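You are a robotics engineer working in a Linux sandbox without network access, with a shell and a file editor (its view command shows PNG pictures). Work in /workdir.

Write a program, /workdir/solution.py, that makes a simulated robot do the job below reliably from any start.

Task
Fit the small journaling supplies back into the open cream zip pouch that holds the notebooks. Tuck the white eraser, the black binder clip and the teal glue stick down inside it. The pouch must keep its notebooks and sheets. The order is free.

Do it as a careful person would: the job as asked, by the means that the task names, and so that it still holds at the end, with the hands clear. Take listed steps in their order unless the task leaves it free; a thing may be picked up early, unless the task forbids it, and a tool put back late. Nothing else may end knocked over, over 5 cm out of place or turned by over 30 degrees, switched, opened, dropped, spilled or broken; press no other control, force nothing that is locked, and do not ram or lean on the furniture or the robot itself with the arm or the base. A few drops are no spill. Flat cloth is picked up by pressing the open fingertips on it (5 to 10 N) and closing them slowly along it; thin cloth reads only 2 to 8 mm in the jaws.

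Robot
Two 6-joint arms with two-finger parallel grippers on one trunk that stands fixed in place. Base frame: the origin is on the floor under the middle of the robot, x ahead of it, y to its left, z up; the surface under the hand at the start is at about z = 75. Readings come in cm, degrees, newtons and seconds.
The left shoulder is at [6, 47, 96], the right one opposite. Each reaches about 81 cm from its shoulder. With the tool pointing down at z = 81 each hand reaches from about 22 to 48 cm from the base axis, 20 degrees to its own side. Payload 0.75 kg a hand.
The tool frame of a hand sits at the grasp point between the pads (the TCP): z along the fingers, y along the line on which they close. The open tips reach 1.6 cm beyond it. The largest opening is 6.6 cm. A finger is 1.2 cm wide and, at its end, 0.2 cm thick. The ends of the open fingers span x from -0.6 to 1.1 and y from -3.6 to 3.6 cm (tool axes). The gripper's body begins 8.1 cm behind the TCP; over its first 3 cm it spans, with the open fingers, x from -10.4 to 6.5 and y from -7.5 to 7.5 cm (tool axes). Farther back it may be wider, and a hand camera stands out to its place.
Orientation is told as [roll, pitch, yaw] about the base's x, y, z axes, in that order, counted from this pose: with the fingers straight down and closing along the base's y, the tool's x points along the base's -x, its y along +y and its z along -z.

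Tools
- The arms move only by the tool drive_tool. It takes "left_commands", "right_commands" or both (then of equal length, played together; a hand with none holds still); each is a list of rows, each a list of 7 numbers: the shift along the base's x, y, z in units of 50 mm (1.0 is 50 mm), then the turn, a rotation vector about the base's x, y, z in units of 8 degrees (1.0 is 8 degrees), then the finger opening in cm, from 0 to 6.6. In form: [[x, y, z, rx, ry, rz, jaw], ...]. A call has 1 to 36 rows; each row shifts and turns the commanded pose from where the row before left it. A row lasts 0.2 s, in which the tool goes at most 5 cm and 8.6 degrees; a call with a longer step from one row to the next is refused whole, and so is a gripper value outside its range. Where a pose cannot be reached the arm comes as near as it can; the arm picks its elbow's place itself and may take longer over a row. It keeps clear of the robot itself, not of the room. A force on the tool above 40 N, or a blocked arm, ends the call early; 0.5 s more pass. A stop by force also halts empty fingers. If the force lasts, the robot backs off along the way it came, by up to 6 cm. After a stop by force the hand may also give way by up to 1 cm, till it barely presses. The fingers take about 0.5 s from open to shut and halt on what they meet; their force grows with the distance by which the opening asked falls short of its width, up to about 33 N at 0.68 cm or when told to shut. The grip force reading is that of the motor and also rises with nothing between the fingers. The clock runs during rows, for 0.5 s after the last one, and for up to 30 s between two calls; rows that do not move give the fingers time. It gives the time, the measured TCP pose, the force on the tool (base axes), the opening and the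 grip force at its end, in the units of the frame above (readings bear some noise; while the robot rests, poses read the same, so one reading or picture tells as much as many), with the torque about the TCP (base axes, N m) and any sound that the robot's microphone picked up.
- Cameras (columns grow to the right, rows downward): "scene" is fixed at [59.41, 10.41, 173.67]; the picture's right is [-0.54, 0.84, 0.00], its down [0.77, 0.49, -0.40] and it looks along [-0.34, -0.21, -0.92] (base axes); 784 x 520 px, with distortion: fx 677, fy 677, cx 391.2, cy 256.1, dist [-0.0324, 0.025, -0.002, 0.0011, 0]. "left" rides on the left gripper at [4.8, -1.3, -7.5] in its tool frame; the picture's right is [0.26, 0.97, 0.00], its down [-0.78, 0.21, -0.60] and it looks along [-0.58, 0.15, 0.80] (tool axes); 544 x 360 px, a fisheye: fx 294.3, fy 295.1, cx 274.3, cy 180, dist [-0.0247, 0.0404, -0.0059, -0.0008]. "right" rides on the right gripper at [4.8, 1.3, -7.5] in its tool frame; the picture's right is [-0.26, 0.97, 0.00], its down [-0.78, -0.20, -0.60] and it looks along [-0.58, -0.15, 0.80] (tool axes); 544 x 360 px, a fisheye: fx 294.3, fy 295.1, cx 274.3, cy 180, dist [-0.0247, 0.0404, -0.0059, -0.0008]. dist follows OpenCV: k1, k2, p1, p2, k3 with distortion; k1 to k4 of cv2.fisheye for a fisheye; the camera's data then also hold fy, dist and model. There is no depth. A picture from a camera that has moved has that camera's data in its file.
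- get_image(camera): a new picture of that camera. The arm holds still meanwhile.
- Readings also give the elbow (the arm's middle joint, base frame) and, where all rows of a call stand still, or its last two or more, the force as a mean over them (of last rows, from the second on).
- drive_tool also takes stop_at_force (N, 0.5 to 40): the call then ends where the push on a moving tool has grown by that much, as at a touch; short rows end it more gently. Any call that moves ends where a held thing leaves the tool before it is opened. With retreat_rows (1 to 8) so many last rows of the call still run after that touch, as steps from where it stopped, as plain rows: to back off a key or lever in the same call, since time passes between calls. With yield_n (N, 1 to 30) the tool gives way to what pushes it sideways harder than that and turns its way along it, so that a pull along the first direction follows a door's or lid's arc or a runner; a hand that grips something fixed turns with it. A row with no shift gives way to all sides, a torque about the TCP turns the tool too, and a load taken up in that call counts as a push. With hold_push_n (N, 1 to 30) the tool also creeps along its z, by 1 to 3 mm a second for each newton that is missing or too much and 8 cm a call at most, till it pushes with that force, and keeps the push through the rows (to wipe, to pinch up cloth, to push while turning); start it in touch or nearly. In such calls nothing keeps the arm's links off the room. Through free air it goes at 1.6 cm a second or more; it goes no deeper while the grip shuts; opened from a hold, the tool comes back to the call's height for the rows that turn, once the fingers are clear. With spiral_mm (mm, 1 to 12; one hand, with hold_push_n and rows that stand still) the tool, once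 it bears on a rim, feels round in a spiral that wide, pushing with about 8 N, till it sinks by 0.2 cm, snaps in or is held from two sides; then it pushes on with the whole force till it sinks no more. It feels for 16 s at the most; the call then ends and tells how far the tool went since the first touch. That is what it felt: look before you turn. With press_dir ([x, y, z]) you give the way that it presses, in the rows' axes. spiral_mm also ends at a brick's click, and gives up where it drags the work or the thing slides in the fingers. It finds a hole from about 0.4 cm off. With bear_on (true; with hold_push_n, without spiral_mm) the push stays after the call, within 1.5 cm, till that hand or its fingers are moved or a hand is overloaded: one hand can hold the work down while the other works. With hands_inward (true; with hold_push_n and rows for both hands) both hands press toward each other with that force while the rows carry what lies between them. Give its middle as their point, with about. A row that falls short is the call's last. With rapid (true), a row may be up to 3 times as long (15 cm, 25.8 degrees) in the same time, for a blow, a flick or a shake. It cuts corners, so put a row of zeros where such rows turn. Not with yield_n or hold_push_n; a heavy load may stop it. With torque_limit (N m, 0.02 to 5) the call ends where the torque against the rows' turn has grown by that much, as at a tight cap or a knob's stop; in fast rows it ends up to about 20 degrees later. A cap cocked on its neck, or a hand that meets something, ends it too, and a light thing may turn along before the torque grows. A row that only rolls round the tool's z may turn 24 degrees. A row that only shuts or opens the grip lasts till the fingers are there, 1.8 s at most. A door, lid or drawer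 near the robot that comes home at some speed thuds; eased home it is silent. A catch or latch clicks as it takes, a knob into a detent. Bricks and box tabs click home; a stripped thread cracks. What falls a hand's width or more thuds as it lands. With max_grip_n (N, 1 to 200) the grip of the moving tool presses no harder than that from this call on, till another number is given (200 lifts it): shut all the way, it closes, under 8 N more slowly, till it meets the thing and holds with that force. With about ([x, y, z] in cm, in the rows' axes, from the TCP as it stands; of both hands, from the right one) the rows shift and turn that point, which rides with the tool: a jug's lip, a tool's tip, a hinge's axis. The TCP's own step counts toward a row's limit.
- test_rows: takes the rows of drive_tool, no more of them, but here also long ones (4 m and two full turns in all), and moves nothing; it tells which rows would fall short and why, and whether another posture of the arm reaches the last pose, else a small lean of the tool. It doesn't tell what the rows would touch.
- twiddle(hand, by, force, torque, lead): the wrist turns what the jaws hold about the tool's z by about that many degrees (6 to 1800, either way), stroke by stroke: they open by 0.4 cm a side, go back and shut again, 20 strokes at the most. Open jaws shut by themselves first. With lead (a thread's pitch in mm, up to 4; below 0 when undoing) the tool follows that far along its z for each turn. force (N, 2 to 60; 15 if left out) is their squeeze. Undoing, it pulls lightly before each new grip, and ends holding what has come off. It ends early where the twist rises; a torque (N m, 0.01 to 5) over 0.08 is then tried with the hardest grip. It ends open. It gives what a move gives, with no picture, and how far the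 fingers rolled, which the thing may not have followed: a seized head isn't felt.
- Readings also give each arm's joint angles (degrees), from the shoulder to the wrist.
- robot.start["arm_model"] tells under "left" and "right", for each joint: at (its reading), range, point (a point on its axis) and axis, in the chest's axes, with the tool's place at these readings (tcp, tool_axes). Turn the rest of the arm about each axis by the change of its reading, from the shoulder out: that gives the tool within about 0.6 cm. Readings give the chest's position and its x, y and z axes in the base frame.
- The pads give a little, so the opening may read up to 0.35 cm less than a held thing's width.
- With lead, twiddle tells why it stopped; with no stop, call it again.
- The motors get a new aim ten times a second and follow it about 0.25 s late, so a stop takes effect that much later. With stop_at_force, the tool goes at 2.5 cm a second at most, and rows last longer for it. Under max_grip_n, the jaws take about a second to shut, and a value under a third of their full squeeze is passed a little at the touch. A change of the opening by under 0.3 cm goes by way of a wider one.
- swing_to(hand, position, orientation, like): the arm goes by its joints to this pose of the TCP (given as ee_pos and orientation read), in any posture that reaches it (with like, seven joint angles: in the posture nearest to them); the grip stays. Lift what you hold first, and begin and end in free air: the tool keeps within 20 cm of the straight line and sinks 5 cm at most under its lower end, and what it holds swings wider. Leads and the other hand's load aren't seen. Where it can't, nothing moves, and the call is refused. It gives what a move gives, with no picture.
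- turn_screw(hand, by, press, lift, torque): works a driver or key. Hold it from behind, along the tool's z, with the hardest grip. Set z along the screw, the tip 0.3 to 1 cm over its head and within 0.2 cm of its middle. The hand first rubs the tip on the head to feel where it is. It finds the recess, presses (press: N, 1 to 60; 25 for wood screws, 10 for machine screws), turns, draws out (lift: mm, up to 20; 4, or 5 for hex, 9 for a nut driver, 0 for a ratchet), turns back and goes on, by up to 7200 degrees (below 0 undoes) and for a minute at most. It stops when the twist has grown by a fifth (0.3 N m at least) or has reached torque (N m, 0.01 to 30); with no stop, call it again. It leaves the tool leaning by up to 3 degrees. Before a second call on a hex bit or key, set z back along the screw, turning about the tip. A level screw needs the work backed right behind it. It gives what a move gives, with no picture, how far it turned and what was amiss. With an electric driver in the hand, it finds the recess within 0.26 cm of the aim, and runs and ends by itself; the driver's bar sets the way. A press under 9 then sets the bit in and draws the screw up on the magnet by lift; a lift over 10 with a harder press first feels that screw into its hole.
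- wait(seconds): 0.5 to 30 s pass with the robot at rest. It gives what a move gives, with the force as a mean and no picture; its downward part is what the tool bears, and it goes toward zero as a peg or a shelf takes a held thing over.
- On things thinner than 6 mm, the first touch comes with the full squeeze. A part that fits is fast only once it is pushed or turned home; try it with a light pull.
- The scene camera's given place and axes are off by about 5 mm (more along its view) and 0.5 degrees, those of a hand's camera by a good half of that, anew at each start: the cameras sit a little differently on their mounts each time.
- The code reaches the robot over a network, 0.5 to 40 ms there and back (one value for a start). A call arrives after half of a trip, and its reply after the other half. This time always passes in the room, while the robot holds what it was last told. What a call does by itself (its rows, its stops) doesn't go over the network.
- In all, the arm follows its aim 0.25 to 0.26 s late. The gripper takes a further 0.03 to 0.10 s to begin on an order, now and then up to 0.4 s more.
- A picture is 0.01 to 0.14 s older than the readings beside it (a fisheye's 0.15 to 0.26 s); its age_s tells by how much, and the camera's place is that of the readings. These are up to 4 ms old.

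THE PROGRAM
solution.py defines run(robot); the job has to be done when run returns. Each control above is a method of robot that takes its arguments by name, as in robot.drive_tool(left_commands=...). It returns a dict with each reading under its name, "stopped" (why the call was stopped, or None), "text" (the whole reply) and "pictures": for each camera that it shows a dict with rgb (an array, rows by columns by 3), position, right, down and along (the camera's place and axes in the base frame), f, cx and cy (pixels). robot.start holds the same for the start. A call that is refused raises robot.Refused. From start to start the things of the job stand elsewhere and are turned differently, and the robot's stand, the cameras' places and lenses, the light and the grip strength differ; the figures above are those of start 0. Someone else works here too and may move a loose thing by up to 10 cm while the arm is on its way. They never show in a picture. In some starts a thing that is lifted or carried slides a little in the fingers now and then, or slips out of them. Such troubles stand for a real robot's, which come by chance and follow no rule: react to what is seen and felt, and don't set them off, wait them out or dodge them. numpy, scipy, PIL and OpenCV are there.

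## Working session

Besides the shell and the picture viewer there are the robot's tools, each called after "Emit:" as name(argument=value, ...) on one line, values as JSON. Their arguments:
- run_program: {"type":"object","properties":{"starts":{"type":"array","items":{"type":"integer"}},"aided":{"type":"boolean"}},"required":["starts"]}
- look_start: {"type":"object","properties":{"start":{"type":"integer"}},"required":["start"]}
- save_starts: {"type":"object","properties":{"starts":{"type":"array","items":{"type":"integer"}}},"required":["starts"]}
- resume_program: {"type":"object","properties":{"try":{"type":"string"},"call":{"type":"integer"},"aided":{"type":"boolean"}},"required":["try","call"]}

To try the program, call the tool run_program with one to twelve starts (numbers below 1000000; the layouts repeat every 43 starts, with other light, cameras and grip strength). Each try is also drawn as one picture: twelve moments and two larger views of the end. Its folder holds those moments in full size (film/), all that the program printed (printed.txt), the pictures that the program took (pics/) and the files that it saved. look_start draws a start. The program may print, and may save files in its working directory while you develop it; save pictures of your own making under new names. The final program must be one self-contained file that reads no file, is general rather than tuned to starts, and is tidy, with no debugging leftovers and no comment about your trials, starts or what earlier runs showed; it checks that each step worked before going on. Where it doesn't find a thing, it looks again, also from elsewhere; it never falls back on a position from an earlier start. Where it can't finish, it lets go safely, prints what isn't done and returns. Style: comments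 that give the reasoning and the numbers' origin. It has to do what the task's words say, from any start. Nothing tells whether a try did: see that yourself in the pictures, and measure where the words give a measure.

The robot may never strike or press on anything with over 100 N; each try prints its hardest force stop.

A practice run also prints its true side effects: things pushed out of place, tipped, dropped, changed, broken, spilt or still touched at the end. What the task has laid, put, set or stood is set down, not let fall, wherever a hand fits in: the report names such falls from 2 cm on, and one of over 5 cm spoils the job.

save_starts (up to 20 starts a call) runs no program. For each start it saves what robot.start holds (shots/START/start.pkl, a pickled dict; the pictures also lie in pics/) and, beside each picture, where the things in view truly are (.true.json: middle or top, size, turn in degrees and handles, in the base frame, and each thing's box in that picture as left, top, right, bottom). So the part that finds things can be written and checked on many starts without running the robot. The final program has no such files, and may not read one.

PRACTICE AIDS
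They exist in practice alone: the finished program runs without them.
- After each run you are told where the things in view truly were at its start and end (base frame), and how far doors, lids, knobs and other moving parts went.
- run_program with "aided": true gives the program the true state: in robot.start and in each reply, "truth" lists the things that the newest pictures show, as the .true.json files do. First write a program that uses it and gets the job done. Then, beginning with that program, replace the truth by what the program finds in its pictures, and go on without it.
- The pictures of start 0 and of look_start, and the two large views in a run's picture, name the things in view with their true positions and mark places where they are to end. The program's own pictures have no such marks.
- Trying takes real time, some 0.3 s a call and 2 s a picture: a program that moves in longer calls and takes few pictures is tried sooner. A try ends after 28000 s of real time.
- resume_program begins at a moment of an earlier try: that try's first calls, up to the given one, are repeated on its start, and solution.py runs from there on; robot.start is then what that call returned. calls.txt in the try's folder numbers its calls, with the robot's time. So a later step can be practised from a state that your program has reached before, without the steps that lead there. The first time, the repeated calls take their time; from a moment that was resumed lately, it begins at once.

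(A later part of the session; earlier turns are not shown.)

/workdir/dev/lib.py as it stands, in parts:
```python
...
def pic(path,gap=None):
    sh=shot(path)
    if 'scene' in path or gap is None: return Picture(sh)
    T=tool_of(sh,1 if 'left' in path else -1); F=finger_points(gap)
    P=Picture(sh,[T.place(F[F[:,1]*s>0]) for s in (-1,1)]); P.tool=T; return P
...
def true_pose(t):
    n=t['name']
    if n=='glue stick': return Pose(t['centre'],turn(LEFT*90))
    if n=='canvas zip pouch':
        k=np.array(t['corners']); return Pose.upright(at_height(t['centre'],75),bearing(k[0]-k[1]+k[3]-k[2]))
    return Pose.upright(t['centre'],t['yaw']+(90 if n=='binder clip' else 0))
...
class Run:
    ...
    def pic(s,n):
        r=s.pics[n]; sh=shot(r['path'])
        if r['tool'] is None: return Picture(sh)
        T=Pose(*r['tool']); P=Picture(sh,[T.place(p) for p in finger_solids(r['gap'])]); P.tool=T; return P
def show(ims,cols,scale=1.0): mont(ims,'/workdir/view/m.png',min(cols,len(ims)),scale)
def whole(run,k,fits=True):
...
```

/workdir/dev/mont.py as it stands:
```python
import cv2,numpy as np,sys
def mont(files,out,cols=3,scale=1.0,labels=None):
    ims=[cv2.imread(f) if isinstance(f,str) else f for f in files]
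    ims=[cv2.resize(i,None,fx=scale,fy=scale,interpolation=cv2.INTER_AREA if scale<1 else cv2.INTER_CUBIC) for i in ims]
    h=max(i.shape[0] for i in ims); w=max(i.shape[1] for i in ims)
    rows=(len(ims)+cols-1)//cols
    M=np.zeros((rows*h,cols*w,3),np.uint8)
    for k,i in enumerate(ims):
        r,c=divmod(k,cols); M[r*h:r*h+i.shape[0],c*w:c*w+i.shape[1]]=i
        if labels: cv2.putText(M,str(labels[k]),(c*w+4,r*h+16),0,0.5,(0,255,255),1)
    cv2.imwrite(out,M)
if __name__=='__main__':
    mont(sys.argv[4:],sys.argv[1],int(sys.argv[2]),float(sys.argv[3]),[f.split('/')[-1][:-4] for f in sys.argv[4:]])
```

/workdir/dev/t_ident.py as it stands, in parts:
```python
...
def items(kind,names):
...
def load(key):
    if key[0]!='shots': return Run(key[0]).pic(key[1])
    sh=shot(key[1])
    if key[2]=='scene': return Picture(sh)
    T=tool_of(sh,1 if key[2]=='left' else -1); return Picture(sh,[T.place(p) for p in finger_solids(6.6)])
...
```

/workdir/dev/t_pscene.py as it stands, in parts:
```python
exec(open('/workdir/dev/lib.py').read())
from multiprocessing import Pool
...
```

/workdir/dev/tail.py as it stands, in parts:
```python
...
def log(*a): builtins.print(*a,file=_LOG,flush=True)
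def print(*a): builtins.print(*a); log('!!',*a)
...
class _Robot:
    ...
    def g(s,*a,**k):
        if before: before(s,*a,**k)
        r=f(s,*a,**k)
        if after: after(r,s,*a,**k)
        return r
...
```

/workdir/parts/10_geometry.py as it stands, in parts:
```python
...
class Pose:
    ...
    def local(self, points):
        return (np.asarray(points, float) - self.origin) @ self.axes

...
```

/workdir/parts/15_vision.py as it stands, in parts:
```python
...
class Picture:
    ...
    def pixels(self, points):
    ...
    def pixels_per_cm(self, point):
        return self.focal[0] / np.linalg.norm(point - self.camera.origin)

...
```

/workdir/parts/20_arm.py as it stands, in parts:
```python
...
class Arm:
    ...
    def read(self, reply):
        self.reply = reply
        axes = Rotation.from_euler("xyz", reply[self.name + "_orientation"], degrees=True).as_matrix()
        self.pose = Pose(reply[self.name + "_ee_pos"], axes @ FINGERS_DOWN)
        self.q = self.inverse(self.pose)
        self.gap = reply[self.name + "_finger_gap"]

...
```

Emit:
run_program(starts=[1,4,5,6,8,10,11,13], aided=true)

```text
start 1: the program ran to its end; ended at 656 s after 368 calls; force stops 0; side effects: eraser on the floor; picture: runs/021_start1/film.png
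truly, at the start (base frame, cm): glue stick middle [31.9, 11.5, 79.8], turned -37.0 degrees; canvas zip pouch middle [67.1, -5.5, 80.8]; eraser middle [22.1, 4.1, 75.6], turned -95.0 degrees; binder clip middle [39.3, -12.8, 75.8], turned 17.0 degrees; pen middle [56.0, -32.1, 76.0], turned -142.0 degrees
truly, at the end (base frame, cm): glue stick middle [58.8, -4.3, 81.0], turned -79.0 degrees; canvas zip pouch middle [67.0, -5.6, 80.6]
truly, parts that move: white memo book cover turns from 0 (shut) to 180 (open) degrees: -0 at the start, -0 to -0 on the way, -0 at the end; yellow notebook cover turns from 0 (shut) to 180 (open) degrees: 0 at the start, 0 to 0 on the way, -0 at the end; grey notebook cover turns from 0 (shut) to 180 (open) degrees: -0 at the start, -0 to -0 on the way, -0 at the end; zip pull turns from 0 (shut) to 25 (open) degrees: -5.5 at the start, -6.9 to 25 on the way, 25 at the end; lobster clasp turns from 0 (shut) to 110 (open) degrees: -1.4 at the start, -13.7 to -1.4 on the way, -12 at the end; key ring turns from 0 (shut) to 120 (open) degrees: -3.5 at the start, -26.3 to 0.3 on the way, -24.3 at the end; chain link turns from 0 (shut) to 110 (open) degrees: 0.3 at the start, -24.4 to 0.3 on the way, -24.4 at the end; black sticker album cover turns from 0 (shut) to 180 (open) degrees: -0 at the start, -0 to -0 on the way, -0 at the end
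eraser: it slipped out of the fingers
eraser: it is not to be seen
eraser: it is not to be seen
eraser: it is not to be seen
eraser: it is not to be seen
Not in the pouch: eraser.

start 4: the program ran to its end; ended at 400 s after 182 calls; force stops 0; side effects: none; picture: runs/021_start4/film.png
truly, at the start (base frame, cm): glue stick middle [20.8, 18.6, 79.8], turned -147.0 degrees; canvas zip pouch middle [57.1, -5.5, 80.8]; eraser middle [23.3, 6.3, 75.6], turned 97.0 degrees; binder clip middle [42.2, 1.5, 75.8], turned 16.0 degrees; sticker sheet middle [56.3, -8.0, 80.7], its own corners [[50.5, -7.3, 75.1], [62.0, -8.9, 75.1], [62.1, -8.5, 86.2], [50.6, -7.0, 86.2]], 10% lying open; sticker sheet middle [56.3, -7.8, 80.5], its own corners [[50.2, -7.1, 75.1], [62.3, -8.7, 75.1], [62.4, -8.5, 85.9], [50.3, -6.9, 85.9]], 10% lying open; kraft card middle [56.6, -8.2, 80.7], its own corners [[52.2, -7.8, 75.1], [61.1, -8.9, 75.1], [61.1, -8.5, 86.3], [52.2, -7.4, 86.3]], 12% lying open; grey notebook middle [57.0, -7.0, 80.2], turned 83.0 degrees; grey notebook cover middle [57.1, -6.2, 80.3], turned to -0.0 degrees (shut 0.0, open 180.0); yellow notebook middle [57.7, -5.6, 80.8], turned 82.0 degrees; yellow notebook cover middle [57.8, -4.9, 80.7], turned to 0.0 degrees (shut 0.0, open 180.0); white memo book middle [57.9, -4.0, 80.3], turned -90.0 degrees; white memo book cover middle [58.0, -3.3, 80.4], turned to -0.0 degrees (shut 0.0, open 180.0); black sticker album middle [57.9, -3.1, 79.9], turned -97.0 degrees; black sticker album cover middle [57.9, -2.8, 80.0], turned to -0.0 degrees (shut 0.0, open 180.0); pen middle [46.0, -32.1, 76.0], turned -142.0 degrees
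truly, at the end (base frame, cm): glue stick middle [49.0, -3.0, 85.0], turned -20.0 degrees; canvas zip pouch middle [56.8, -5.5, 80.1]; eraser middle [23.3, 6.3, 75.6], turned 97.0 degrees; binder clip middle [42.2, 1.5, 75.8], turned 16.0 degrees
truly, parts that move: grey notebook cover turns from 0 (shut) to 180 (open) degrees: -0 at the start, -0 to -0 on the way, -0 at the end; yellow notebook cover turns from 0 (shut) to 180 (open) degrees: 0 at the start, 0 to 0 on the way, -0 at the end; white memo book cover turns from 0 (shut) to 180 (open) degrees: -0 at the start, -0 to -0 on the way, -0 at the end; black sticker album cover turns from 0 (shut) to 180 (open) degrees: -0 at the start, -0 to 0.2 on the way, -0 at the end; zip pull turns from 0 (shut) to 25 (open) degrees: -5.5 at the start, -6.3 to 22.7 on the way, 22.7 at the end; key ring turns from 0 (shut) to 120 (open) degrees: -3.5 at the start, -27.3 to -1 on the way, -27.3 at the end; pink sticker book cover turns from 0 (shut) to 180 (open) degrees: -0 at the start, -0 to -0 on the way, -0 at the end; lobster clasp turns from 0 (shut) to 110 (open) degrees: -24 at the start, -24 to -24 on the way, -24 at the end
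eraser: no hand can get at it
eraser: no hand can get at it
binder clip: no hand can get at it
binder clip: no hand can get at it
eraser: it is not to be seen
eraser: no hand can get at it
binder clip: no hand can get at it
binder clip: no hand can get at it
Not in the pouch: eraser, binder clip.

start 5: the program ran to its end; ended at 285 s after 217 calls; force stops 0; side effects: none; picture: runs/021_start5/film.png
truly, at the start (base frame, cm): glue stick middle [44.6, 7.0, 79.8], turned -7.0 degrees; canvas zip pouch middle [67.1, -15.5, 80.8]; eraser middle [40.4, -6.0, 75.6], turned 68.0 degrees; binder clip middle [25.3, -25.8, 75.8], turned 146.0 degrees; sticker sheet middle [66.3, -18.0, 80.7], its own corners [[60.5, -17.3, 75.1], [72.0, -18.9, 75.1], [72.1, -18.5, 86.2], [60.6, -17.0, 86.2]], 10% lying open; sticker sheet middle [66.3, -17.8, 80.5], its own corners [[60.2, -17.1, 75.1], [72.3, -18.7, 75.1], [72.4, -18.5, 85.9], [60.3, -16.9, 85.9]], 10% lying open; kraft card middle [66.6, -18.2, 80.7], its own corners [[62.2, -17.8, 75.1], [71.1, -18.9, 75.1], [71.1, -18.5, 86.3], [62.2, -17.4, 86.3]], 12% lying open; grey notebook middle [67.0, -17.0, 80.2], turned 83.0 degrees; grey notebook cover middle [67.1, -16.2, 80.3], turned to -0.0 degrees (shut 0.0, open 180.0); yellow notebook middle [67.7, -15.6, 80.8], turned 82.0 degrees; yellow notebook cover middle [67.8, -14.9, 80.7], turned to 0.0 degrees (shut 0.0, open 180.0); white memo book middle [67.9, -14.0, 80.3], turned -90.0 degrees; white memo book cover middle [68.0, -13.3, 80.4], turned to -0.0 degrees (shut 0.0, open 180.0); pen middle [56.0, -42.1, 76.0], turned -142.0 degrees; black sticker album middle [67.9, -13.1, 79.9], turned -97.0 degrees; black sticker album cover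 middle [67.9, -12.8, 80.0], turned to -0.0 degrees (shut 0.0, open 180.0)
truly, at the end (base frame, cm): glue stick middle [57.5, -13.2, 79.8], turned 11.0 degrees; canvas zip pouch middle [67.0, -15.7, 80.7]; eraser middle [66.1, -18.3, 79.3], turned 0.0 degrees; binder clip middle [62.4, -18.1, 77.7], turned 172.0 degrees
truly, parts that move: grey notebook cover turns from 0 (shut) to 180 (open) degrees: -0 at the start, -0 to -0 on the way, -0 at the end; yellow notebook cover turns from 0 (shut) to 180 (open) degrees: 0 at the start, 0 to 0 on the way, -0 at the end; white memo book cover turns from 0 (shut) to 180 (open) degrees: -0 at the start, -0 to -0 on the way, -0 at the end; black sticker album cover turns from 0 (shut) to 180 (open) degrees: -0 at the start, -0 to -0 on the way, -0 at the end; zip pull turns from 0 (shut) to 25 (open) degrees: -5.5 at the start, -5.5 to 25 on the way, 25 at the end; lobster clasp turns from 0 (shut) to 110 (open) degrees: -1.4 at the start, -31.8 to -1.4 on the way, -16.1 at the end; key ring turns from 0 (shut) to 120 (open) degrees: -3.5 at the start, -32.1 to -3.5 on the way, -23 at the end; chain link turns from 0 (shut) to 110 (open) degrees: 0.3 at the start, 0.3 to 0.3 on the way, 0.3 at the end
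binder clip: it is no longer where it was
All three are in the pouch.

start 6: the program ran to its end; ended at 282 s after 214 calls; force stops 0; side effects: none; picture: runs/021_start6/film.png
truly, at the start (base frame, cm): glue stick middle [30.6, 29.3, 79.8], turned 20.0 degrees; canvas zip pouch middle [57.1, -5.5, 80.8]; eraser middle [41.6, -2.5, 75.6], turned 123.0 degrees; binder clip middle [42.0, -13.4, 75.8], turned 58.0 degrees; sticker sheet middle [56.3, -7.9, 80.7], its own corners [[50.5, -7.3, 75.1], [62.0, -8.9, 75.1], [62.1, -8.5, 86.2], [50.6, -7.0, 86.2]], 10% lying open; sticker sheet middle [56.3, -7.8, 80.5], its own corners [[50.2, -7.1, 75.1], [62.3, -8.7, 75.1], [62.4, -8.5, 85.9], [50.3, -6.9, 85.9]], 10% lying open; kraft card middle [56.6, -8.2, 80.7], its own corners [[52.2, -7.8, 75.1], [61.1, -8.9, 75.1], [61.1, -8.5, 86.3], [52.2, -7.4, 86.3]], 12% lying open; grey notebook middle [57.0, -7.0, 80.2], turned 83.0 degrees; grey notebook cover middle [57.2, -6.2, 80.3], turned to -0.0 degrees (shut 0.0, open 180.0); yellow notebook middle [57.7, -5.6, 80.8], turned 82.0 degrees; yellow notebook cover middle [57.8, -4.9, 80.7], turned to 0.0 degrees (shut 0.0, open 180.0); white memo book cover middle [58.0, -3.3, 80.4], turned to -0.0 degrees (shut 0.0, open 180.0); black sticker album cover middle [57.9, -2.8, 80.0], turned to -0.0 degrees (shut 0.0, open 180.0); black sticker album middle [57.9, -3.0, 79.9], turned -97.0 degrees; white memo book middle [57.9, -3.9, 80.3], turned -90.0 degrees; pen middle [46.0, -32.1, 76.0], turned -142.0 degrees
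truly, at the end (base frame, cm): glue stick middle [48.8, -4.6, 80.7], turned -102.0 degrees; canvas zip pouch middle [56.9, -5.8, 80.6]; eraser middle [61.2, -8.8, 76.9], turned 173.0 degrees; binder clip middle [53.0, -8.3, 78.2], turned 173.0 degrees
truly, parts that move: grey notebook cover turns from 0 (shut) to 180 (open) degrees: -0 at the start, -0 to -0 on the way, -0 at the end; yellow notebook cover turns from 0 (shut) to 180 (open) degrees: 0 at the start, 0 to 0 on the way, -0 at the end; white memo book cover turns from 0 (shut) to 180 (open) degrees: -0 at the start, -0 to -0 on the way, -0 at the end; black sticker album cover turns from 0 (shut) to 180 (open) degrees: -0 at the start, -0 to -0 on the way, -0 at the end; zip pull turns from 0 (shut) to 25 (open) degrees: -5.5 at the start, -5.8 to 25 on the way, 25 at the end; key ring turns from 0 (shut) to 120 (open) degrees: -3.5 at the start, -28.1 to -2.3 on the way, -21.6 at the end; lobster clasp turns from 0 (shut) to 110 (open) degrees: -15.1 at the start, -15.1 to -12.4 on the way, -12.4 at the end; jump ring turns from 0 (shut) to 110 (open) degrees: 87.3 at the start, 87.3 to 88 on the way, 88 at the end
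All three are in the pouch.

start 8: the program ran to its end; ended at 399 s after 151 calls; force stops 0; side effects: none; picture: runs/021_start8/film.png
truly, at the start (base frame, cm): glue stick middle [33.9, 27.0, 79.8], turned 112.0 degrees; canvas zip pouch middle [62.1, -0.5, 80.8]; eraser middle [27.1, 2.6, 75.6], turned -158.0 degrees; binder clip middle [29.1, -14.8, 75.8], turned -37.0 degrees; pen middle [51.0, -27.1, 76.0], turned -142.0 degrees; pink sticker book cover middle [54.4, -23.4, 75.5], turned to -0.0 degrees (shut 0.0, open 180.0); pink sticker book middle [54.3, -23.3, 75.2], turned -45.0 degrees; mesh pen pouch middle [53.2, -28.5, 76.5]; brush pen middle [53.7, -27.7, 76.1], turned 43.0 degrees; sticker sheet middle [61.3, -3.0, 80.7], its own corners [[55.5, -2.3, 75.1], [67.0, -3.9, 75.1], [67.1, -3.5, 86.2], [55.6, -2.0, 86.2]], 10% lying open; sticker sheet middle [61.3, -2.8, 80.5], its own corners [[55.2, -2.1, 75.1], [67.3, -3.7, 75.1], [67.4, -3.5, 85.9], [55.3, -1.9, 85.9]], 10% lying open; kraft card middle [61.6, -3.2, 80.7], its own corners [[57.2, -2.8, 75.1], [66.1, -3.9, 75.1], [66.1, -3.5, 86.3], [57.2, -2.4, 86.3]], 12% lying open; highlighter middle [55.9, -28.7, 76.5], turned 43.0 degrees; grey notebook middle [62.0, -2.0, 80.2], turned 83.0 degrees; grey notebook cover middle [62.2, -1.2, 80.3], turned to -0.0 degrees (shut 0.0, open 180.0); yellow notebook middle [62.7, -0.6, 80.8], turned 82.0 degrees
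truly, at the end (base frame, cm): glue stick middle [53.9, 1.2, 85.5], turned 5.0 degrees; canvas zip pouch middle [61.9, -0.5, 80.2]; eraser middle [24.9, 11.3, 75.6], turned -159.0 degrees; binder clip middle [29.0, -14.8, 75.8], turned 21.0 degrees
truly, parts that move: pink sticker book cover turns from 0 (shut) to 180 (open) degrees: -0 at the start, -0 to -0 on the way, -0 at the end; grey notebook cover turns from 0 (shut) to 180 (open) degrees: -0 at the start, -0 to -0 on the way, -0 at the end; white memo book cover turns from 0 (shut) to 180 (open) degrees: -0 at the start, -0 to -0 on the way, -0 at the end; yellow notebook cover turns from 0 (shut) to 180 (open) degrees: 0 at the start, 0 to 0 on the way, -0 at the end; zip pull turns from 0 (shut) to 25 (open) degrees: -5.5 at the start, -6 to 25 on the way, 23.7 at the end; key ring turns from 0 (shut) to 120 (open) degrees: -3.5 at the start, -32.5 to -2.9 on the way, -27.6 at the end; black sticker album cover turns from 0 (shut) to 180 (open) degrees: -0 at the start, -0 to -0 on the way, -0 at the end
eraser: it is no longer where it was
eraser: no hand can get at it
eraser: no hand can get at it
binder clip: no hand can get at it
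binder clip: no hand can get at it
eraser: no hand can get at it
eraser: no hand can get at it
binder clip: no hand can get at it
binder clip: no hand can get at it
Not in the pouch: eraser, binder clip.

start 10: the program ran to its end; ended at 334 s after 255 calls; force stops 0; side effects: none; picture: runs/021_start10/film.png
truly, at the start (base frame, cm): glue stick middle [41.9, 12.3, 79.8], turned -122.0 degrees; canvas zip pouch middle [57.1, -0.5, 80.8]; eraser middle [44.1, -10.4, 75.6], turned 90.0 degrees; binder clip middle [40.5, -2.9, 75.8], turned 103.0 degrees; white memo book cover middle [58.0, 1.7, 80.4], turned to -0.0 degrees (shut 0.0, open 180.0); black sticker album cover middle [57.9, 2.2, 80.0], turned to -0.0 degrees (shut 0.0, open 180.0); black sticker album middle [57.9, 2.0, 79.9], turned -97.0 degrees; white memo book middle [57.9, 1.1, 80.3], turned -90.0 degrees; yellow notebook cover middle [57.8, 0.1, 80.7], turned to 0.0 degrees (shut 0.0, open 180.0); grey notebook cover middle [57.2, -1.2, 80.3], turned to -0.0 degrees (shut 0.0, open 180.0); sticker sheet middle [56.3, -2.9, 80.7], its own corners [[50.5, -2.3, 75.1], [62.0, -3.9, 75.1], [62.1, -3.5, 86.2], [50.6, -2.0, 86.2]], 10% lying open; yellow notebook middle [57.7, -0.6, 80.8], turned 82.0 degrees; sticker sheet middle [56.3, -2.8, 80.5], its own corners [[50.2, -2.1, 75.1], [62.3, -3.7, 75.1], [62.4, -3.5, 85.9], [50.3, -1.9, 85.9]], 10% lying open; kraft card middle [56.6, -3.2, 80.7], its own corners [[52.2, -2.8, 75.1], [61.1, -3.9, 75.1], [61.1, -3.5, 86.3], [52.2, -2.4, 86.3]], 12% lying open; grey notebook middle [57.0, -2.0, 80.2], turned 83.0 degrees; pouch zip slider middle [66.3, -1.4, 87.5], turned 168.0 degrees
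truly, at the end (base frame, cm): glue stick middle [48.8, 0.2, 80.9], turned 134.0 degrees; canvas zip pouch middle [56.9, -0.8, 80.6]; eraser middle [57.6, -3.6, 79.6], turned 131.0 degrees; binder clip middle [53.4, -3.0, 85.2], turned 174.0 degrees
truly, parts that move: white memo book cover turns from 0 (shut) to 180 (open) degrees: -0 at the start, -0 to -0 on the way, -0 at the end; black sticker album cover turns from 0 (shut) to 180 (open) degrees: -0 at the start, -0 to -0 on the way, -0 at the end; yellow notebook cover turns from 0 (shut) to 180 (open) degrees: 0 at the start, 0 to 0 on the way, -0 at the end; grey notebook cover turns from 0 (shut) to 180 (open) degrees: -0 at the start, -0 to -0 on the way, -0 at the end; pink sticker book cover turns from 0 (shut) to 180 (open) degrees: -0 at the start, -0 to -0 on the way, -0 at the end; zip pull turns from 0 (shut) to 25 (open) degrees: -5.5 at the start, -7.1 to 25 on the way, 25 at the end; key ring turns from 0 (shut) to 120 (open) degrees: -3.5 at the start, -28.8 to 0.1 on the way, -22.7 at the end; lobster clasp turns from 0 (shut) to 110 (open) degrees: -17.2 at the start, -17.2 to -12.7 on the way, -12.7 at the end
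glue stick: it slipped out of the fingers
All three are in the pouch.

start 11: the program ran to its end; ended at 487 s after 315 calls; force stops 0; side effects: none; picture: runs/021_start11/film.png
truly, at the start (base frame, cm): glue stick middle [37.8, 35.1, 79.8], turned -127.0 degrees; canvas zip pouch middle [62.1, -0.5, 80.8]; eraser middle [31.5, -2.1, 75.6], turned -128.0 degrees; binder clip middle [23.5, 7.0, 75.8], turned -79.0 degrees; sticker sheet middle [61.3, -3.0, 80.7], its own corners [[55.5, -2.3, 75.1], [67.0, -3.9, 75.1], [67.1, -3.5, 86.2], [55.6, -2.0, 86.2]], 10% lying open; sticker sheet middle [61.3, -2.8, 80.5], its own corners [[55.2, -2.1, 75.1], [67.3, -3.7, 75.1], [67.4, -3.5, 85.9], [55.3, -1.9, 85.9]], 10% lying open; kraft card middle [61.6, -3.2, 80.7], its own corners [[57.2, -2.8, 75.1], [66.1, -3.9, 75.1], [66.1, -3.5, 86.3], [57.2, -2.4, 86.3]], 12% lying open; grey notebook middle [62.0, -2.0, 80.2], turned 83.0 degrees; grey notebook cover middle [62.2, -1.2, 80.3], turned to -0.0 degrees (shut 0.0, open 180.0); yellow notebook cover middle [62.8, 0.1, 80.7], turned to 0.0 degrees (shut 0.0, open 180.0); yellow notebook middle [62.7, -0.6, 80.8], turned 82.0 degrees; white memo book middle [62.9, 1.0, 80.3], turned -90.0 degrees; white memo book cover middle [63.0, 1.7, 80.4], turned to -0.0 degrees (shut 0.0, open 180.0); pen middle [51.0, -27.1, 76.0], turned -142.0 degrees
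truly, at the end (base frame, cm): glue stick middle [53.8, 0.5, 81.0], turned 172.0 degrees; canvas zip pouch middle [61.9, -0.7, 80.6]; binder clip middle [57.8, -3.4, 77.8], turned 172.0 degrees
truly, parts that move: grey notebook cover turns from 0 (shut) to 180 (open) degrees: -0 at the start, -0 to -0 on the way, -0 at the end; yellow notebook cover turns from 0 (shut) to 180 (open) degrees: 0 at the start, 0 to 0 on the way, -0 at the end; white memo book cover turns from 0 (shut) to 180 (open) degrees: -0 at the start, -0 to -0 on the way, -0 at the end; zip pull turns from 0 (shut) to 25 (open) degrees: -5.5 at the start, -7 to 25 on the way, 25 at the end; lobster clasp turns from 0 (shut) to 110 (open) degrees: -1.4 at the start, -18.3 to -1.4 on the way, -13.3 at the end; key ring turns from 0 (shut) to 120 (open) degrees: -3.5 at the start, -29.5 to 0 on the way, -22.2 at the end; black sticker album cover turns from 0 (shut) to 180 (open) degrees: -0 at the start, -0 to -0 on the way, -0 at the end; pink sticker book cover turns from 0 (shut) to 180 (open) degrees: -0 at the start, -0 to -0 on the way, -0 at the end
eraser: it is no longer where it was
binder clip: it is not to be seen
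All three are in the pouch.

start 13: the program ran to its end; ended at 326 s after 238 calls; force stops 0; side effects: none; picture: runs/021_start13/film.png
truly, at the start (base frame, cm): glue stick middle [40.0, 12.5, 79.8], turned -4.0 degrees; canvas zip pouch middle [62.1, -5.5, 80.8]; eraser middle [37.4, -28.1, 75.6], turned -41.0 degrees; binder clip middle [27.0, -27.3, 75.8], turned -53.0 degrees; pen middle [51.0, -32.1, 76.0], turned -142.0 degrees; mesh pen pouch middle [53.2, -33.5, 76.5]; brush pen middle [53.7, -32.7, 76.1], turned 43.0 degrees; pink sticker book cover middle [54.4, -28.4, 75.5], turned to -0.0 degrees (shut 0.0, open 180.0); pink sticker book middle [54.3, -28.3, 75.2], turned -45.0 degrees; highlighter middle [55.9, -33.7, 76.5], turned 43.0 degrees; pen middle [56.2, -36.0, 76.1], turned -137.0 degrees; page flag dispenser middle [59.4, -33.3, 75.3], turned -45.0 degrees; sticker sheet middle [61.3, -7.9, 80.7], its own corners [[55.5, -7.3, 75.1], [67.0, -8.9, 75.1], [67.1, -8.5, 86.2], [55.6, -7.0, 86.2]], 10% lying open; sticker sheet middle [61.3, -7.8, 80.5], its own corners [[55.2, -7.1, 75.1], [67.3, -8.7, 75.1], [67.4, -8.5, 85.9], [55.3, -6.9, 85.9]], 10% lying open; kraft card middle [61.6, -8.2, 80.7], its own corners [[57.2, -7.8, 75.1], [66.1, -8.9, 75.1], [66.1, -8.5, 86.3], [57.2, -7.4, 86.3]], 12% lying open; grey notebook cover middle [62.2, -6.2, 80.3], turned to -0.0 degrees (shut 0.0, open 180.0)
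truly, at the end (base frame, cm): glue stick middle [53.8, -4.4, 81.1], turned -72.0 degrees; canvas zip pouch middle [61.9, -5.7, 80.6]; eraser middle [63.4, -8.8, 78.6], turned -127.0 degrees; binder clip middle [59.7, -8.7, 77.8], turned 172.0 degrees
truly, parts that move: pink sticker book cover turns from 0 (shut) to 180 (open) degrees: -0 at the start, -0 to -0 on the way, -0 at the end; grey notebook cover turns from 0 (shut) to 180 (open) degrees: -0 at the start, -0 to -0 on the way, -0 at the end; white memo book cover turns from 0 (shut) to 180 (open) degrees: -0 at the start, -0 to -0 on the way, -0 at the end; yellow notebook cover turns from 0 (shut) to 180 (open) degrees: 0 at the start, 0 to 0 on the way, -0 at the end; zip pull turns from 0 (shut) to 25 (open) degrees: -5.5 at the start, -5.9 to 25 on the way, 25 at the end; key ring turns from 0 (shut) to 120 (open) degrees: -3.5 at the start, -29.4 to -3.2 on the way, -26.1 at the end; black sticker album cover turns from 0 (shut) to 180 (open) degrees: -0 at the start, -0 to -0 on the way, -0 at the end; lobster clasp turns from 0 (shut) to 110 (open) degrees: -17.7 at the start, -18 to -14.3 on the way, -14.3 at the end
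eraser: it slipped out of the fingers
eraser: it slipped out of the fingers
All three are in the pouch.
```

```bash
cd /workdir; cat > dev/tucklog.sh <<'E'
# tucklog.sh RUN ITEM(gl|er|bi)
awk -v it="$2" '/^==/{on=(substr($2,1,2)==it)} on&&(/sight_pouch|^tuck|believed|sink|END|!!|STOP|check_load/)' /workdir/runs/$1/log.txt | sed -E 's/believed centre\[[^]]*\] //; s/ +/ /g; s/\[ /[/g; s/ (gr|ye)-?[0-9.]+//g' | awk '/sink/{printf "%s>", ($2=="True"?"FREE":"hit"); next} {print}' | cut -c1-150
E
for s in 4 8 5 6; do echo "--- $s"; sh dev/tucklog.sh 021_start$s gl; done
```

```text
--- 4
 020_left check_load gl q0.59 r0.39 v1.00 d[0.1 -0.1 0.1] w[0. -1. 3.]
 020_left sight_pouch ca q0.68 r0.00 v0.69 d[0.4 -0. 0.7] w[-0. -0. 0.]
 022_left sight_pouch ca q0.65 r0.00 v1.00 d[-0.3 -0. 0.4] w[-1. -0. -1.]
tuck left q[28. 29. 72. 40. 43. 124.] tilt50 foot[-6.6 0.2 5.8]
 foot[-3.6 14.6 91.7] | gl[-3.4 14.6 96.4] t4 [91.4, 101.4]
 024_left check_load gl q0.59 r0.11 v1.00 d[-0.1 0. 0. ] w[0. 0. 1.]
hit> foot[-5. 0.3 86.6] | gl[-4.9 0.3 91.4] t4 [86.4, 96.3] kr-3.0
 foot[-4.9 0.4 86.7] | gl[-4.8 0.4 91.5] t4 [86.5, 96.4] kr-2.9
 foot[-7.1 0.3 86.6] | gl[-7.1 0.3 91.4] t4 [86.4, 96.3] kr-2.9
hit> foot[-7. 0.3 86. ] | gl[-7. 0.3 90.8] t4 [85.8, 95.7] kr-2.9
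 foot[-6.7 0.1 86.1] | gl[-6.7 0.1 91. ] t3 [86.0, 95.9] kr-2.9
 foot[-9. 0.3 85.7] | gl[-9. 0.3 90.5] t4 [85.5, 95.5] kr-2.6
FREE> foot[-8.9 0.1 83.7] | gl[-8.9 0.1 88.5] t4 [83.6, 93.5] kr-2.6
FREE> foot[-8.8 0.3 79.8] | gl[-8.8 0.2 84.6] t4 [79.7, 89.6] kr-2.6
 END gl[-8.4 1.4 85. ] t24 [80.0, 90.0] | er[-35.1 7.2 75.6] t0 [75.0, 76.2] | bi[-15.7 5. 75.8] t0 [75.0, 76.7] [56.8, -5.5, 80.1]
--- 8
 020_left check_load gl q0.56 r0.12 v1.00 d[0.1 0.1 -0. ] w[1. -0. 0.]
 020_left sight_pouch ca q0.66 r0.00 v0.57 d[0.4 0.3 -0.7] w[2. -1. -3.]
 022_left sight_pouch ca q0.67 r0.00 v0.90 d[-0.7 0.4 -0.7] w[2. -0. -1.]
tuck left q[23. 32. 70. 45. 44. 118.] tilt50 foot[-6.7 -0.1 5.6]
 foot[-4.2 13.9 91. ] | gl[-4. 14.4 95.5] t6 [90.5, 100.5] kr-2.7
 024_left check_load gl q0.56 r0.00 v1.00 d[0.1 -0. -0.1] w[-0. 1. -1.]
hit> foot[-5.2 0.5 87. ] | gl[-5.4 1. 91.3] t6 [86.3, 96.3] kr-2.9
 foot[-4.8 0.1 87.4] | gl[-5. 0.7 91.7] t7 [86.7, 96.7] kr-2.9
 foot[-7.2 0.3 87.6] | gl[-7.4 0.9 91.9] t6 [86.9, 96.9] kr-2.9
hit> foot[-7.2 0.2 86.5] | gl[-7.4 0.9 90.8] t6 [85.8, 95.8] kr-3.0
 foot[-7.1 0.1 87. ] | gl[-7.4 0.7 91.3] t6 [86.3, 96.3] kr-2.7
 foot[-8.7 0.4 87. ] | gl[-8.8 1.1 91.3] t6 [86.3, 96.3] kr-2.6
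FREE> foot[-9.1 0.3 83.9] | gl[-9.1 1. 88.2] t6 [83.2, 93.2] kr-2.5
FREE> foot[-9. 0.2 80.2] | gl[-9. 0.9 84.5] t7 [79.5, 89.6] kr-2.5
 END gl[-8.4 0.6 85.5] t4 [80.6, 90.5] | er[-35.1 -1.6 75.6] t0 [75.0, 76.2] | bi[-30.8 -18.6 75.8] t0 [75.0, 76.7] [61.9, -0.5, 80.2]
--- 5
 022_right check_load gl q0.67 r0.32 v1.00 d[0. 0.1 -0. ] w[0. 0. 1.]
 022_right sight_pouch ca q0.63 r0.00 v0.81 d[0.1 1.3 1.7] w[1. -1. 2.]
 024_right sight_pouch ca q0.57 r0.00 v1.00 d[-0.2 -0.2 0.6] w[0. -0. 1.]
tuck right q[5. 31. 68. 47. 55. 110.] tilt50 foot[-6.6 -0.2 5.4]
 foot[-1.6 -14.4 90.6] | gl[-1.9 -14. 95.7] t3 [90.8, 100.6] kr-2.7
 026_right check_load gl q0.65 r0.36 v1.00 d[-0. 0.1 -0. ] w[-0. 0. 0.]
hit> foot[-4.7 0. 86. ] | gl[-5.6 0.5 91.3] t2 [86.4, 96.2] kr-2.8
 foot[-4.7 0.3 86.5] | gl[-5.5 0.7 91.9] t2 [87.0, 96.8] kr-2.7
 foot[-7. 0.3 86.6] | gl[-7.8 0.6 91.9] t1 [87.0, 96.8] kr-2.7
hit> foot[-7.1 0.3 85.3] | gl[-8. 0.5 90.7] t2 [85.8, 95.6] kr-2.7
 foot[-7.1 0.1 85.7] | gl[-7.9 0.3 91. ] t2 [86.1, 95.9] kr-2.7
 foot[-8.7 0.1 85.7] | gl[-9.6 0.3 91.1] t2 [86.2, 96.0] kr-2.5
FREE> foot[-8.8 0.1 83.1] | gl[-9.8 0.2 88.4] t2 [83.5, 93.3] kr-2.5
FREE> foot[-9.2 0.4 78.8] | gl[-10.2 0.4 84. ] t2 [79.1, 88.9] kr-2.8
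 END gl[-10.2 0.4 80. ] t9 [74.9, 85.0] | er[-27.7 5.9 75.6] t0 [75.0, 76.2] | bi[-40.1 -15.8 75.8] t0 [75.0, 76.7] [67.0, -15.5, 80.7]
--- 6
 019_left check_load gl q0.58 r0.00 v1.00 d[0.1 0.1 0.1] w[0. 0. 0.]
 019_left sight_pouch ca q0.72 r0.00 v0.66 d[-0.1 0.2 0.3] w[-1. 1. 1.]
 021_left sight_pouch ca q0.65 r0.00 v1.00 d[-0. -0. 0.5] w[-1. -0. 1.]
tuck left q[28. 36. 64. 45. 50. 115.] tilt50 foot[-6.6 0. 5.7]
 foot[-1.8 13. 90. ] | gl[-2.2 12.9 94.7] t1 [89.8, 99.5]
 023_left check_load gl q0.56 r0.00 v1.00 d[-0. -0. 0.] w[-0. -0. -0.]
hit> foot[-4.8 0.1 86.5] | gl[-4.9 0. 91.3] t1 [86.4, 96.2] kr-2.9
 foot[-4.8 0.4 87. ] | gl[-4.9 0.3 91.8] t2 [86.9, 96.7] kr-2.9
 foot[-7.2 0.2 86.8] | gl[-7.3 -0.1 91.7] t2 [86.8, 96.5] kr-2.9
hit> foot[-7.2 -0. 85.9] | gl[-7.3 -0.2 90.7] t1 [85.8, 95.6] kr-3.0
 foot[-7.1 0.1 86.4] | gl[-7.3 -0.1 91.3] t2 [86.4, 96.2] kr-2.7
 foot[-8.6 0.3 86.2] | gl[-8.8 0. 91. ] t2 [86.2, 95.9] kr-2.6
FREE> foot[-8.9 0.2 83.7] | gl[-9.1 -0. 88.5] t1 [83.6, 93.4] kr-2.6
FREE> foot[-8.8 0.3 79.6] | gl[-9.1 -0.1 84.4] t2 [79.5, 89.3] kr-2.5
 END gl[-8.4 0.3 80.6] t1 [75.7, 85.4] | er[-15.8 0.9 75.6] t0 [75.0, 76.2] | bi[-13.9 -9.8 75.8] t0 [75.0, 76.7] [56.9, -5.5, 80.6]
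```

```bash
cd /workdir && cat > dev/tuckpics.py <<'E'
# tuckpics.py  ITEM  N  RUN... : the last N hand pictures of the tuck of that item
exec(open('/workdir/dev/lib.py').read())
ims=[]; N=int(sys.argv[2])
for n in sys.argv[3:]:
    run=Run(n); ks=list(run.pics); L=[i for i,k in enumerate(ks) if run.pics[k]['load'] and run.pics[k]['load'][0][:2]==sys.argv[1]]
    for i in range(L[-1]+2-N,L[-1]+2): ims.append(cv2.resize(whole(run,ks[i])[:300,90:450],None,fx=.95,fy=.95)); cv2.putText(ims[-1],n[4:]+' '+ks[i],(3,15),0,.5,(0,255,255))
    sc=next(k for k in ks[L[-1]:] if 'scene' in k); P=run.pic(sc); c=np.array(run.pics[sc]['truth']['canvas zip pouch']['centre'])
    a,b=P.pixels(c); k=P.pixels_per_cm(c)*30/342
    ims.append(cv2.warpAffine(np.uint8(P.rgb[...,::-1]),np.array([[k,0,a-171*k],[0,k,b-142*k]]),(342,285),flags=cv2.INTER_CUBIC|cv2.WARP_INVERSE_MAP))
show(ims,N+1)
E
python dev/tuckpics.py gl 3 021_start4 021_start8 021_start5
```

```text
(no output)
```

View /workdir/view/m.png

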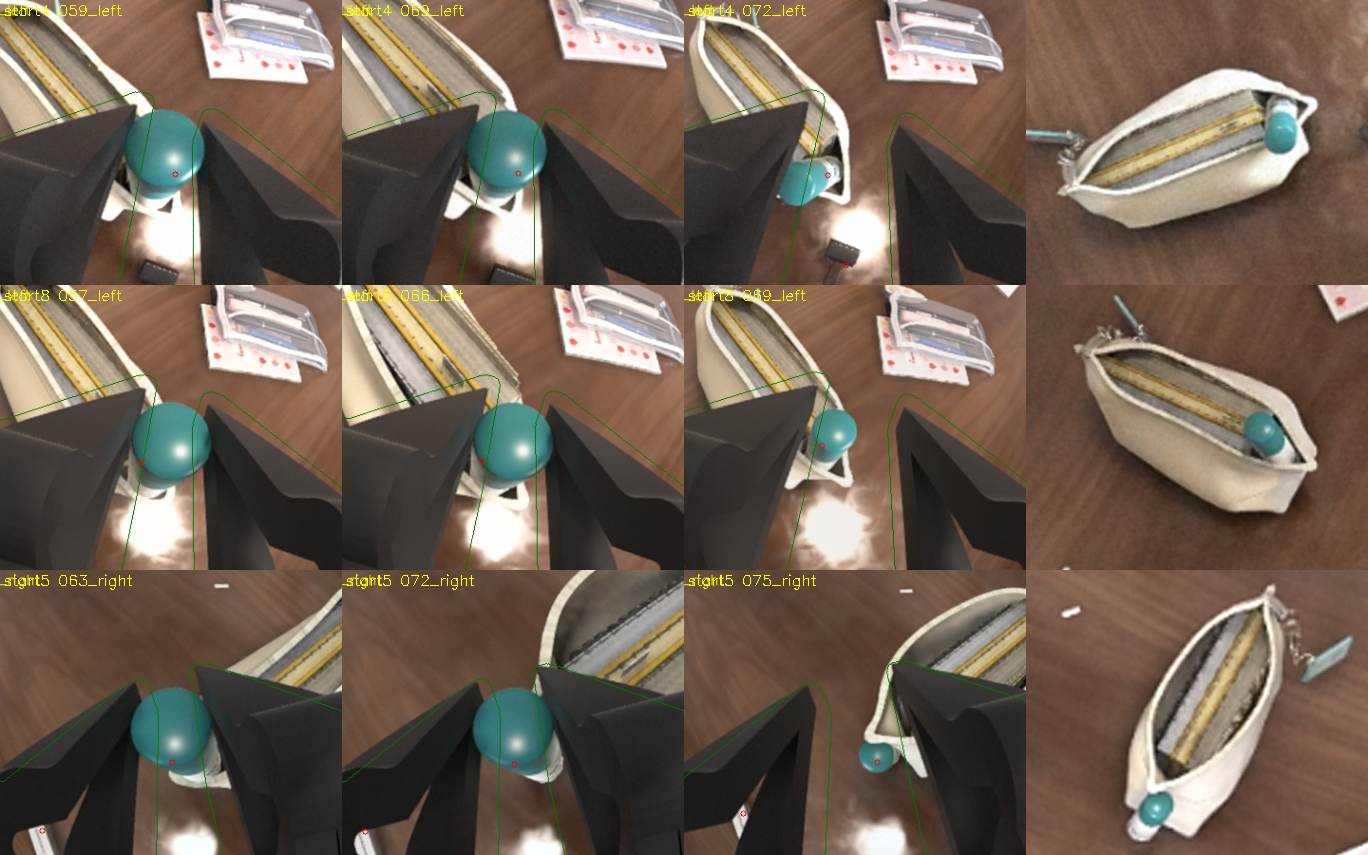

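```bash
cd /workdir && cat > dev/drag.py <<'E'
exec(open('/workdir/dev/lib.py').read())
it=sys.argv[1]
for n in sys.argv[2:]:
    run=Run(n); ks=list(run.pics); L=[i for i,k in enumerate(ks) if run.pics[k]['load'] and run.pics[k]['load'][0][:2]==it]
    if not L: continue
    name=run.pics[ks[L[-1]]]['load'][0]
    TP=true_pose(next(p['truth']['canvas zip pouch'] for p in run.pics.values() if 'canvas zip pouch' in p['truth'])); out=n[4:]+' '+ks[L[-1]][4]
    for i in range(L[-1]-2,L[-1]+2):
        T=run.pics[ks[i]]['truth']; p=T.get('canvas zip pouch'); g=T.get(name)
        if g and p: out+=f" | {TP.local(g['centre'])[0]:.1f},{TP.local(g['centre'])[1]:.1f},{g['foot_top_z'][0]} t{g['tilt']} P{p['centre'][2]} {TP.local(p['corners'])[:,0].min():.1f}"
    print(out)
if 0: print(p)
E
python dev/drag.py gl $(cd runs; ls -d 020* 021*); python - <<'E'
import pickle
R=pickle.load(open('/workdir/runs/021_start4/rec.pkl','rb'))
P=[r for r in R if r['kind']=='pic']
print(P[0]['truth']['canvas zip pouch']); print([r for r in P if r['pic'].startswith('072')][0]['truth']['canvas zip pouch'])
for n in ('grey notebook','yellow notebook','white memo book','black sticker album'): print(n,{k:v for k,v in P[0]['truth'].get(n,{}).items() if k in('centre','size','yaw','foot_top_z')})
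E
```

```text
start0 r | -9.0,-0.1,87.1 t2 P80.8 -8.4 | -8.9,-0.2,84.2 t2 P80.8 -8.4 | -9.0,-0.1,80.1 t3 P80.7 -8.4 | -8.4,0.2,76.1 t0 P80.7 -11.1
start26 l | -8.9,0.1,87.0 t6 P80.8 -8.4 | -8.9,0.2,84.0 t6 P80.8 -8.4 | -8.7,-0.2,79.5 t6 P80.8 -8.4 | -8.4,0.1,75.9 t1 P80.6 -11.2
start5 r | -9.7,-0.3,87.3 t8 P80.8 -8.4 | -10.0,-0.3,84.3 t7 P80.5 -8.4 | -10.1,-0.7,79.2 t7 P80.8 -8.4 | -10.0,0.9,75.0 t4 P80.8 -8.4
start9 l | -8.4,0.1,87.0 t3 P80.8 -8.4 | -8.7,-0.1,84.4 t2 P80.8 -8.4 | -8.5,-0.1,80.0 t2 P80.8 -8.4 | -8.4,0.1,76.1 t1 P80.7 -11.1
start1 r | -9.1,0.6,86.1 t4 P80.8 -8.4 | -9.4,0.4,83.2 t4 P80.6 -11.2 | -9.2,0.6,78.8 t5 P80.2 -11.4 | -8.4,0.1,76.1 t1 P80.7 -11.0
start10 l | -8.6,0.6,86.1 t3 P80.8 -8.4 | -8.6,0.5,83.6 t3 P80.7 -8.4 | -8.7,0.5,79.3 t3 P80.7 -11.1 | -8.4,0.2,75.9 t2 P80.6 -11.2
start11 l | -8.3,0.2,86.2 t2 P80.8 -8.4 | -8.6,0.1,83.2 t3 P80.8 -8.4 | -8.4,0.2,79.4 t2 P80.7 -8.4 | -8.4,0.1,76.2 t1 P80.7 -11.1
start13 l | -8.5,0.1,87.1 t6 P80.8 -8.4 | -9.1,1.0,82.0 t4 P80.6 -11.0 | -9.0,0.3,79.4 t6 P80.7 -8.4 | -8.4,-0.0,76.3 t1 P80.7 -11.1
start4 l | -9.0,0.3,85.5 t4 P80.6 -8.4 | -8.9,0.1,83.6 t4 P80.4 -8.4 | -8.8,0.2,79.7 t4 P79.8 -8.4 | -8.4,1.4,80.0 t24 P80.1 -8.4
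start5 r | -9.6,0.3,86.2 t2 P80.6 -10.5 | -9.8,0.2,83.5 t2 P80.3 -11.4 | -10.2,0.4,79.1 t2 P80.6 -8.4 | -10.2,0.4,74.9 t9 P80.7 -8.5
start6 l | -8.8,0.0,86.2 t2 P80.8 -8.4 | -9.1,-0.0,83.6 t1 P80.6 -11.3 | -9.1,-0.1,79.5 t2 P80.1 -11.5 | -8.4,0.3,75.7 t1 P80.6 -11.2
start8 l | -8.8,1.1,86.3 t6 P80.8 -10.2 | -9.1,1.0,83.2 t6 P80.3 -11.3 | -9.0,0.9,79.5 t7 P79.9 -11.6 | -8.4,0.6,80.6 t4 P80.2 -8.4
{'name': 'canvas zip pouch', 'centre': [57.1, -5.5, 80.8], 'corners': [[65.9, -3.5, 75.0], [49.2, -1.3, 75.0], [48.3, -7.6, 75.1], [65.1, -9.9, 75.0]], 'top_z': 87.8}
{'name': 'canvas zip pouch', 'centre': [56.8, -5.5, 80.1], 'corners': [[65.9, -3.6, 75.1], [49.2, -1.3, 75.0], [48.3, -7.6, 75.0], [65.0, -9.9, 75.1]], 'top_z': 87.4}
grey notebook {}
yellow notebook {}
white memo book {}
black sticker album {}
```

```bash
cd /workdir && python dev/drag.py er $(cd runs; ls -d 020* 021*); echo; python dev/drag.py bi $(cd runs; ls -d 020* 021*); sh dev/tucklog.sh 021_start10 bi | tail -9; echo; grep -v "believed\|sink\|cand" runs/021_start1/log.txt | sed -n '/== eraser/,$p' | cut -c1-140 | head -24; grep -n "true pouch" runs/021_start4/log.txt
```

```text
start0 r | 1.5,-3.7,86.2 t91 P80.6 -8.4 | 1.6,-3.9,83.6 t91 P80.6 -8.4 | 2.1,-3.3,82.0 t91 P80.6 -8.4 | 2.4,-2.9,75.5 t90 P80.7 -8.4
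start26 l | 2.2,-5.7,86.1 t86 P80.6 -10.5 | 1.3,-5.5,82.9 t86 P80.5 -10.5 | 1.9,-5.4,81.6 t87 P80.5 -10.7 | 1.6,-3.1,75.5 t89 P80.6 -8.4
start9 l | 4.7,-3.5,86.6 t91 P80.6 -8.4 | 3.9,-3.6,81.9 t90 P80.6 -8.4 | 4.7,-2.9,83.3 t92 P80.6 -8.4 | 3.0,-3.1,75.2 t87 P80.6 -8.4
start10 r | 0.5,-3.2,85.2 t88 P80.7 -8.4 | 0.4,-3.5,82.7 t88 P80.6 -8.4 | 0.6,-3.0,81.0 t89 P80.6 -8.4 | 0.8,-2.9,76.6 t90 P80.7 -8.4
start11 r | 1.6,-3.7,86.3 t93 P80.6 -8.4 | 0.9,-3.7,83.2 t93 P80.6 -8.4 | 1.7,-3.6,82.2 t94 P80.6 -8.4 | 1.5,-3.0,76.5 t90 P80.7 -8.4
start13 r | 1.2,-3.6,86.0 t95 P80.7 -8.4 | 0.9,-3.6,83.5 t95 P80.7 -8.4 | 1.6,-3.3,82.0 t95 P80.6 -8.4 | 1.7,-3.1,75.4 t93 P80.7 -8.4
start5 r | -0.1,-2.6,86.5 t87 P80.7 -8.5 | -0.7,-3.1,82.5 t87 P80.7 -8.5 | -0.6,-2.8,81.0 t86 P80.7 -8.5 | -0.7,-2.9,76.2 t90 P80.7 -8.5
start6 r | 1.2,-3.2,86.0 t85 P80.6 -8.4 | 1.1,-3.2,83.5 t85 P80.6 -8.4 | 1.1,-3.0,82.0 t86 P80.6 -8.4 | 4.6,-2.8,75.2 t91 P80.6 -8.4

start0 r | -3.6,-5.4,85.9 t95 P80.6 -8.4 | -3.6,-5.4,83.1 t95 P80.5 -8.4 | -3.2,-4.9,82.9 t95 P80.5 -8.4 | -2.1,-3.7,74.7 t90 P80.6 -8.4
start26 l | -3.5,-4.1,86.0 t89 P80.6 -8.4 | -3.5,-3.6,82.9 t88 P80.6 -8.4 | -3.8,-3.8,81.9 t89 P80.6 -8.4 | -3.0,-3.0,74.7 t75 P80.6 -8.4
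start9 r | -2.7,-3.9,87.0 t82 P80.6 -8.4 | -3.3,-4.2,83.5 t82 P80.6 -8.4 | -2.5,-3.6,83.4 t82 P80.6 -8.4 | -0.9,-3.3,74.1 t96 P80.6 -8.4
start1 r | -3.4,-3.0,85.8 t83 P80.7 -11.0 | -3.3,-3.1,83.3 t83 P80.7 -8.4 | -3.3,-3.2,82.6 t83 P80.6 -8.4 | -3.3,-3.4,74.3 t88 P80.6 -8.4
start10 r | -3.4,-4.0,85.6 t84 P80.7 -8.4 | -3.7,-4.4,82.9 t84 P80.6 -8.4 | -3.3,-3.8,82.3 t84 P80.6 -8.4 | -3.3,-3.0,82.4 t60 P80.6 -8.4
start11 r | -3.3,-3.5,86.2 t84 P80.7 -8.4 | -3.5,-3.6,83.3 t84 P80.6 -8.4 | -3.2,-3.2,83.1 t84 P80.6 -8.4 | -3.9,-3.4,74.6 t87 P80.6 -8.4
start13 r | -2.9,-3.3,87.0 t84 P80.7 -8.4 | -3.7,-3.4,83.0 t83 P80.6 -8.4 | -2.8,-3.3,83.7 t83 P80.6 -8.4 | -2.0,-3.5,74.7 t87 P80.6 -8.4
start5 r | -4.7,-3.0,86.8 t81 P80.7 -8.5 | -4.7,-3.3,83.9 t81 P80.7 -8.5 | -4.4,-2.9,83.8 t82 P80.7 -8.5 | -4.3,-3.2,75.1 t88 P80.7 -8.5
start6 r | -4.0,-3.5,86.1 t85 P80.6 -8.4 | -4.0,-3.3,83.3 t85 P80.6 -8.4 | -3.7,-3.4,82.5 t86 P80.5 -8.4 | -3.7,-3.3,75.3 t85 P80.6 -8.4
 foot[1.6 -10.5 89.2] | bi[1.3 -11.2 93. ] t86 [90.2, 95.7] kr-3.5
 219_right check_load bi q0.46 r-0.44 v1.00 d[-0.1 -0. 0.3] w[-0. 1. -1.]
hit> foot[-3.2 -0.7 84.8] | bi[-3.5 -1.4 88. ] t85 [85.3, 90.8] kr-3.5
 foot[-3.2 -0.6 85.1] | bi[-3.6 -1.1 88.4] t84 [85.6, 91.2] kr-3.5
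 foot[-3.1 -3.4 85.1] | bi[-3.4 -4. 88.4] t84 [85.6, 91.2] kr-3.8
FREE> foot[-3.4 -3.7 82.5] | bi[-3.7 -4.4 85.6] t84 [82.9, 88.4] kr-4.0
FREE> foot[-3. -3.2 81.8] | bi[-3.3 -3.8 85. ] t84 [82.3, 87.8] kr-3.8
 END gl[-8.3 -0.4 80.9] t9 [75.9, 86.0] | er[0.9 -3. 79.6] t93 [76.4, 82.8] | bi[-3.3 -3. 85.2] t60 [82.4, 87.9] [56.9, -0.8, 80.6]
!! All three are in the pouch.

== eraser t=83.2
  076_scene find_pouch ca q0.47 r0.00 v1.00 d[-0.2 -0.2 -0.1] w[ 0. -0. -0.]
  076_scene sharpened bi q0.29 r0.59 v1.00 d[ 1.6 -2.   0. ] w[0. 0. 3.]
  076_scene sharpened er q0.46 r-0.01 v1.00 d[-0.9 -1.1  0. ] w[0. 0. 6.]
  located [22.6  3.5 75.6] -100
  plan_move True 5.2 s
take left hd-138 tilt19 open4.2 cost19.2 comfort14 q[ 60.  35. 100.  27.  45. -58.]
  096_left take er q0.61 r0.62 v1.00 d[-0.3 -0.3  0.1] w[-1.  4.  5.]
  098_left take er q0.61 r0.53 v1.00 d[-0.2  0.  -0. ] w[-1.  1.  0.]
  100_left take er q0.62 r0.56 v1.00 d[ 0.   0.1 -0.1] w[-1. -1. -0.]
  taken gap 2.08 foot[-4. -0.  3.] tilt76
set_down [27. 14. 77.]
== eraser t=156.8
  116_scene find_pouch ca q0.47 r0.00 v1.00 d[-0.  0.  0.] w[ 0. -0. -0.]
  116_scene sharpened er q0.69 r0.49 v1.00 d[ 0.2 -0.5  0. ] w[0. 0. 1.]
  located [26.3 12.3 75.6] 109
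take right hd109 tilt38 open6.0 cost0.0 comfort35 q[ 61.  51.  74.  49.  38. -84.]
  123_right take er q0.57 r0.47 v1.00 d[-1.  -0.5  1. ] w[ 0. -1. -4.]
  125_right take er q0.50 r0.34 v1.00 d[ 0.2 -0.1  0.1] w[-0. -1. -0.]
  127_right take er q0.37 r0.07 v1.00 d[ 0.2 -0.1 -0.1] w[ 0. -1. -0.]
  taken gap 2.09 foot[-3.8 -0.   5. ] tilt52
STOP 130 stopped in row 8 (right hand): the held thing left the tool; the commanded pose is now the measured one
!! eraser: it slipped out of the fingers
== eraser t=194.9
19:  true pouch [57.1 -5.5  0. ] -8
```

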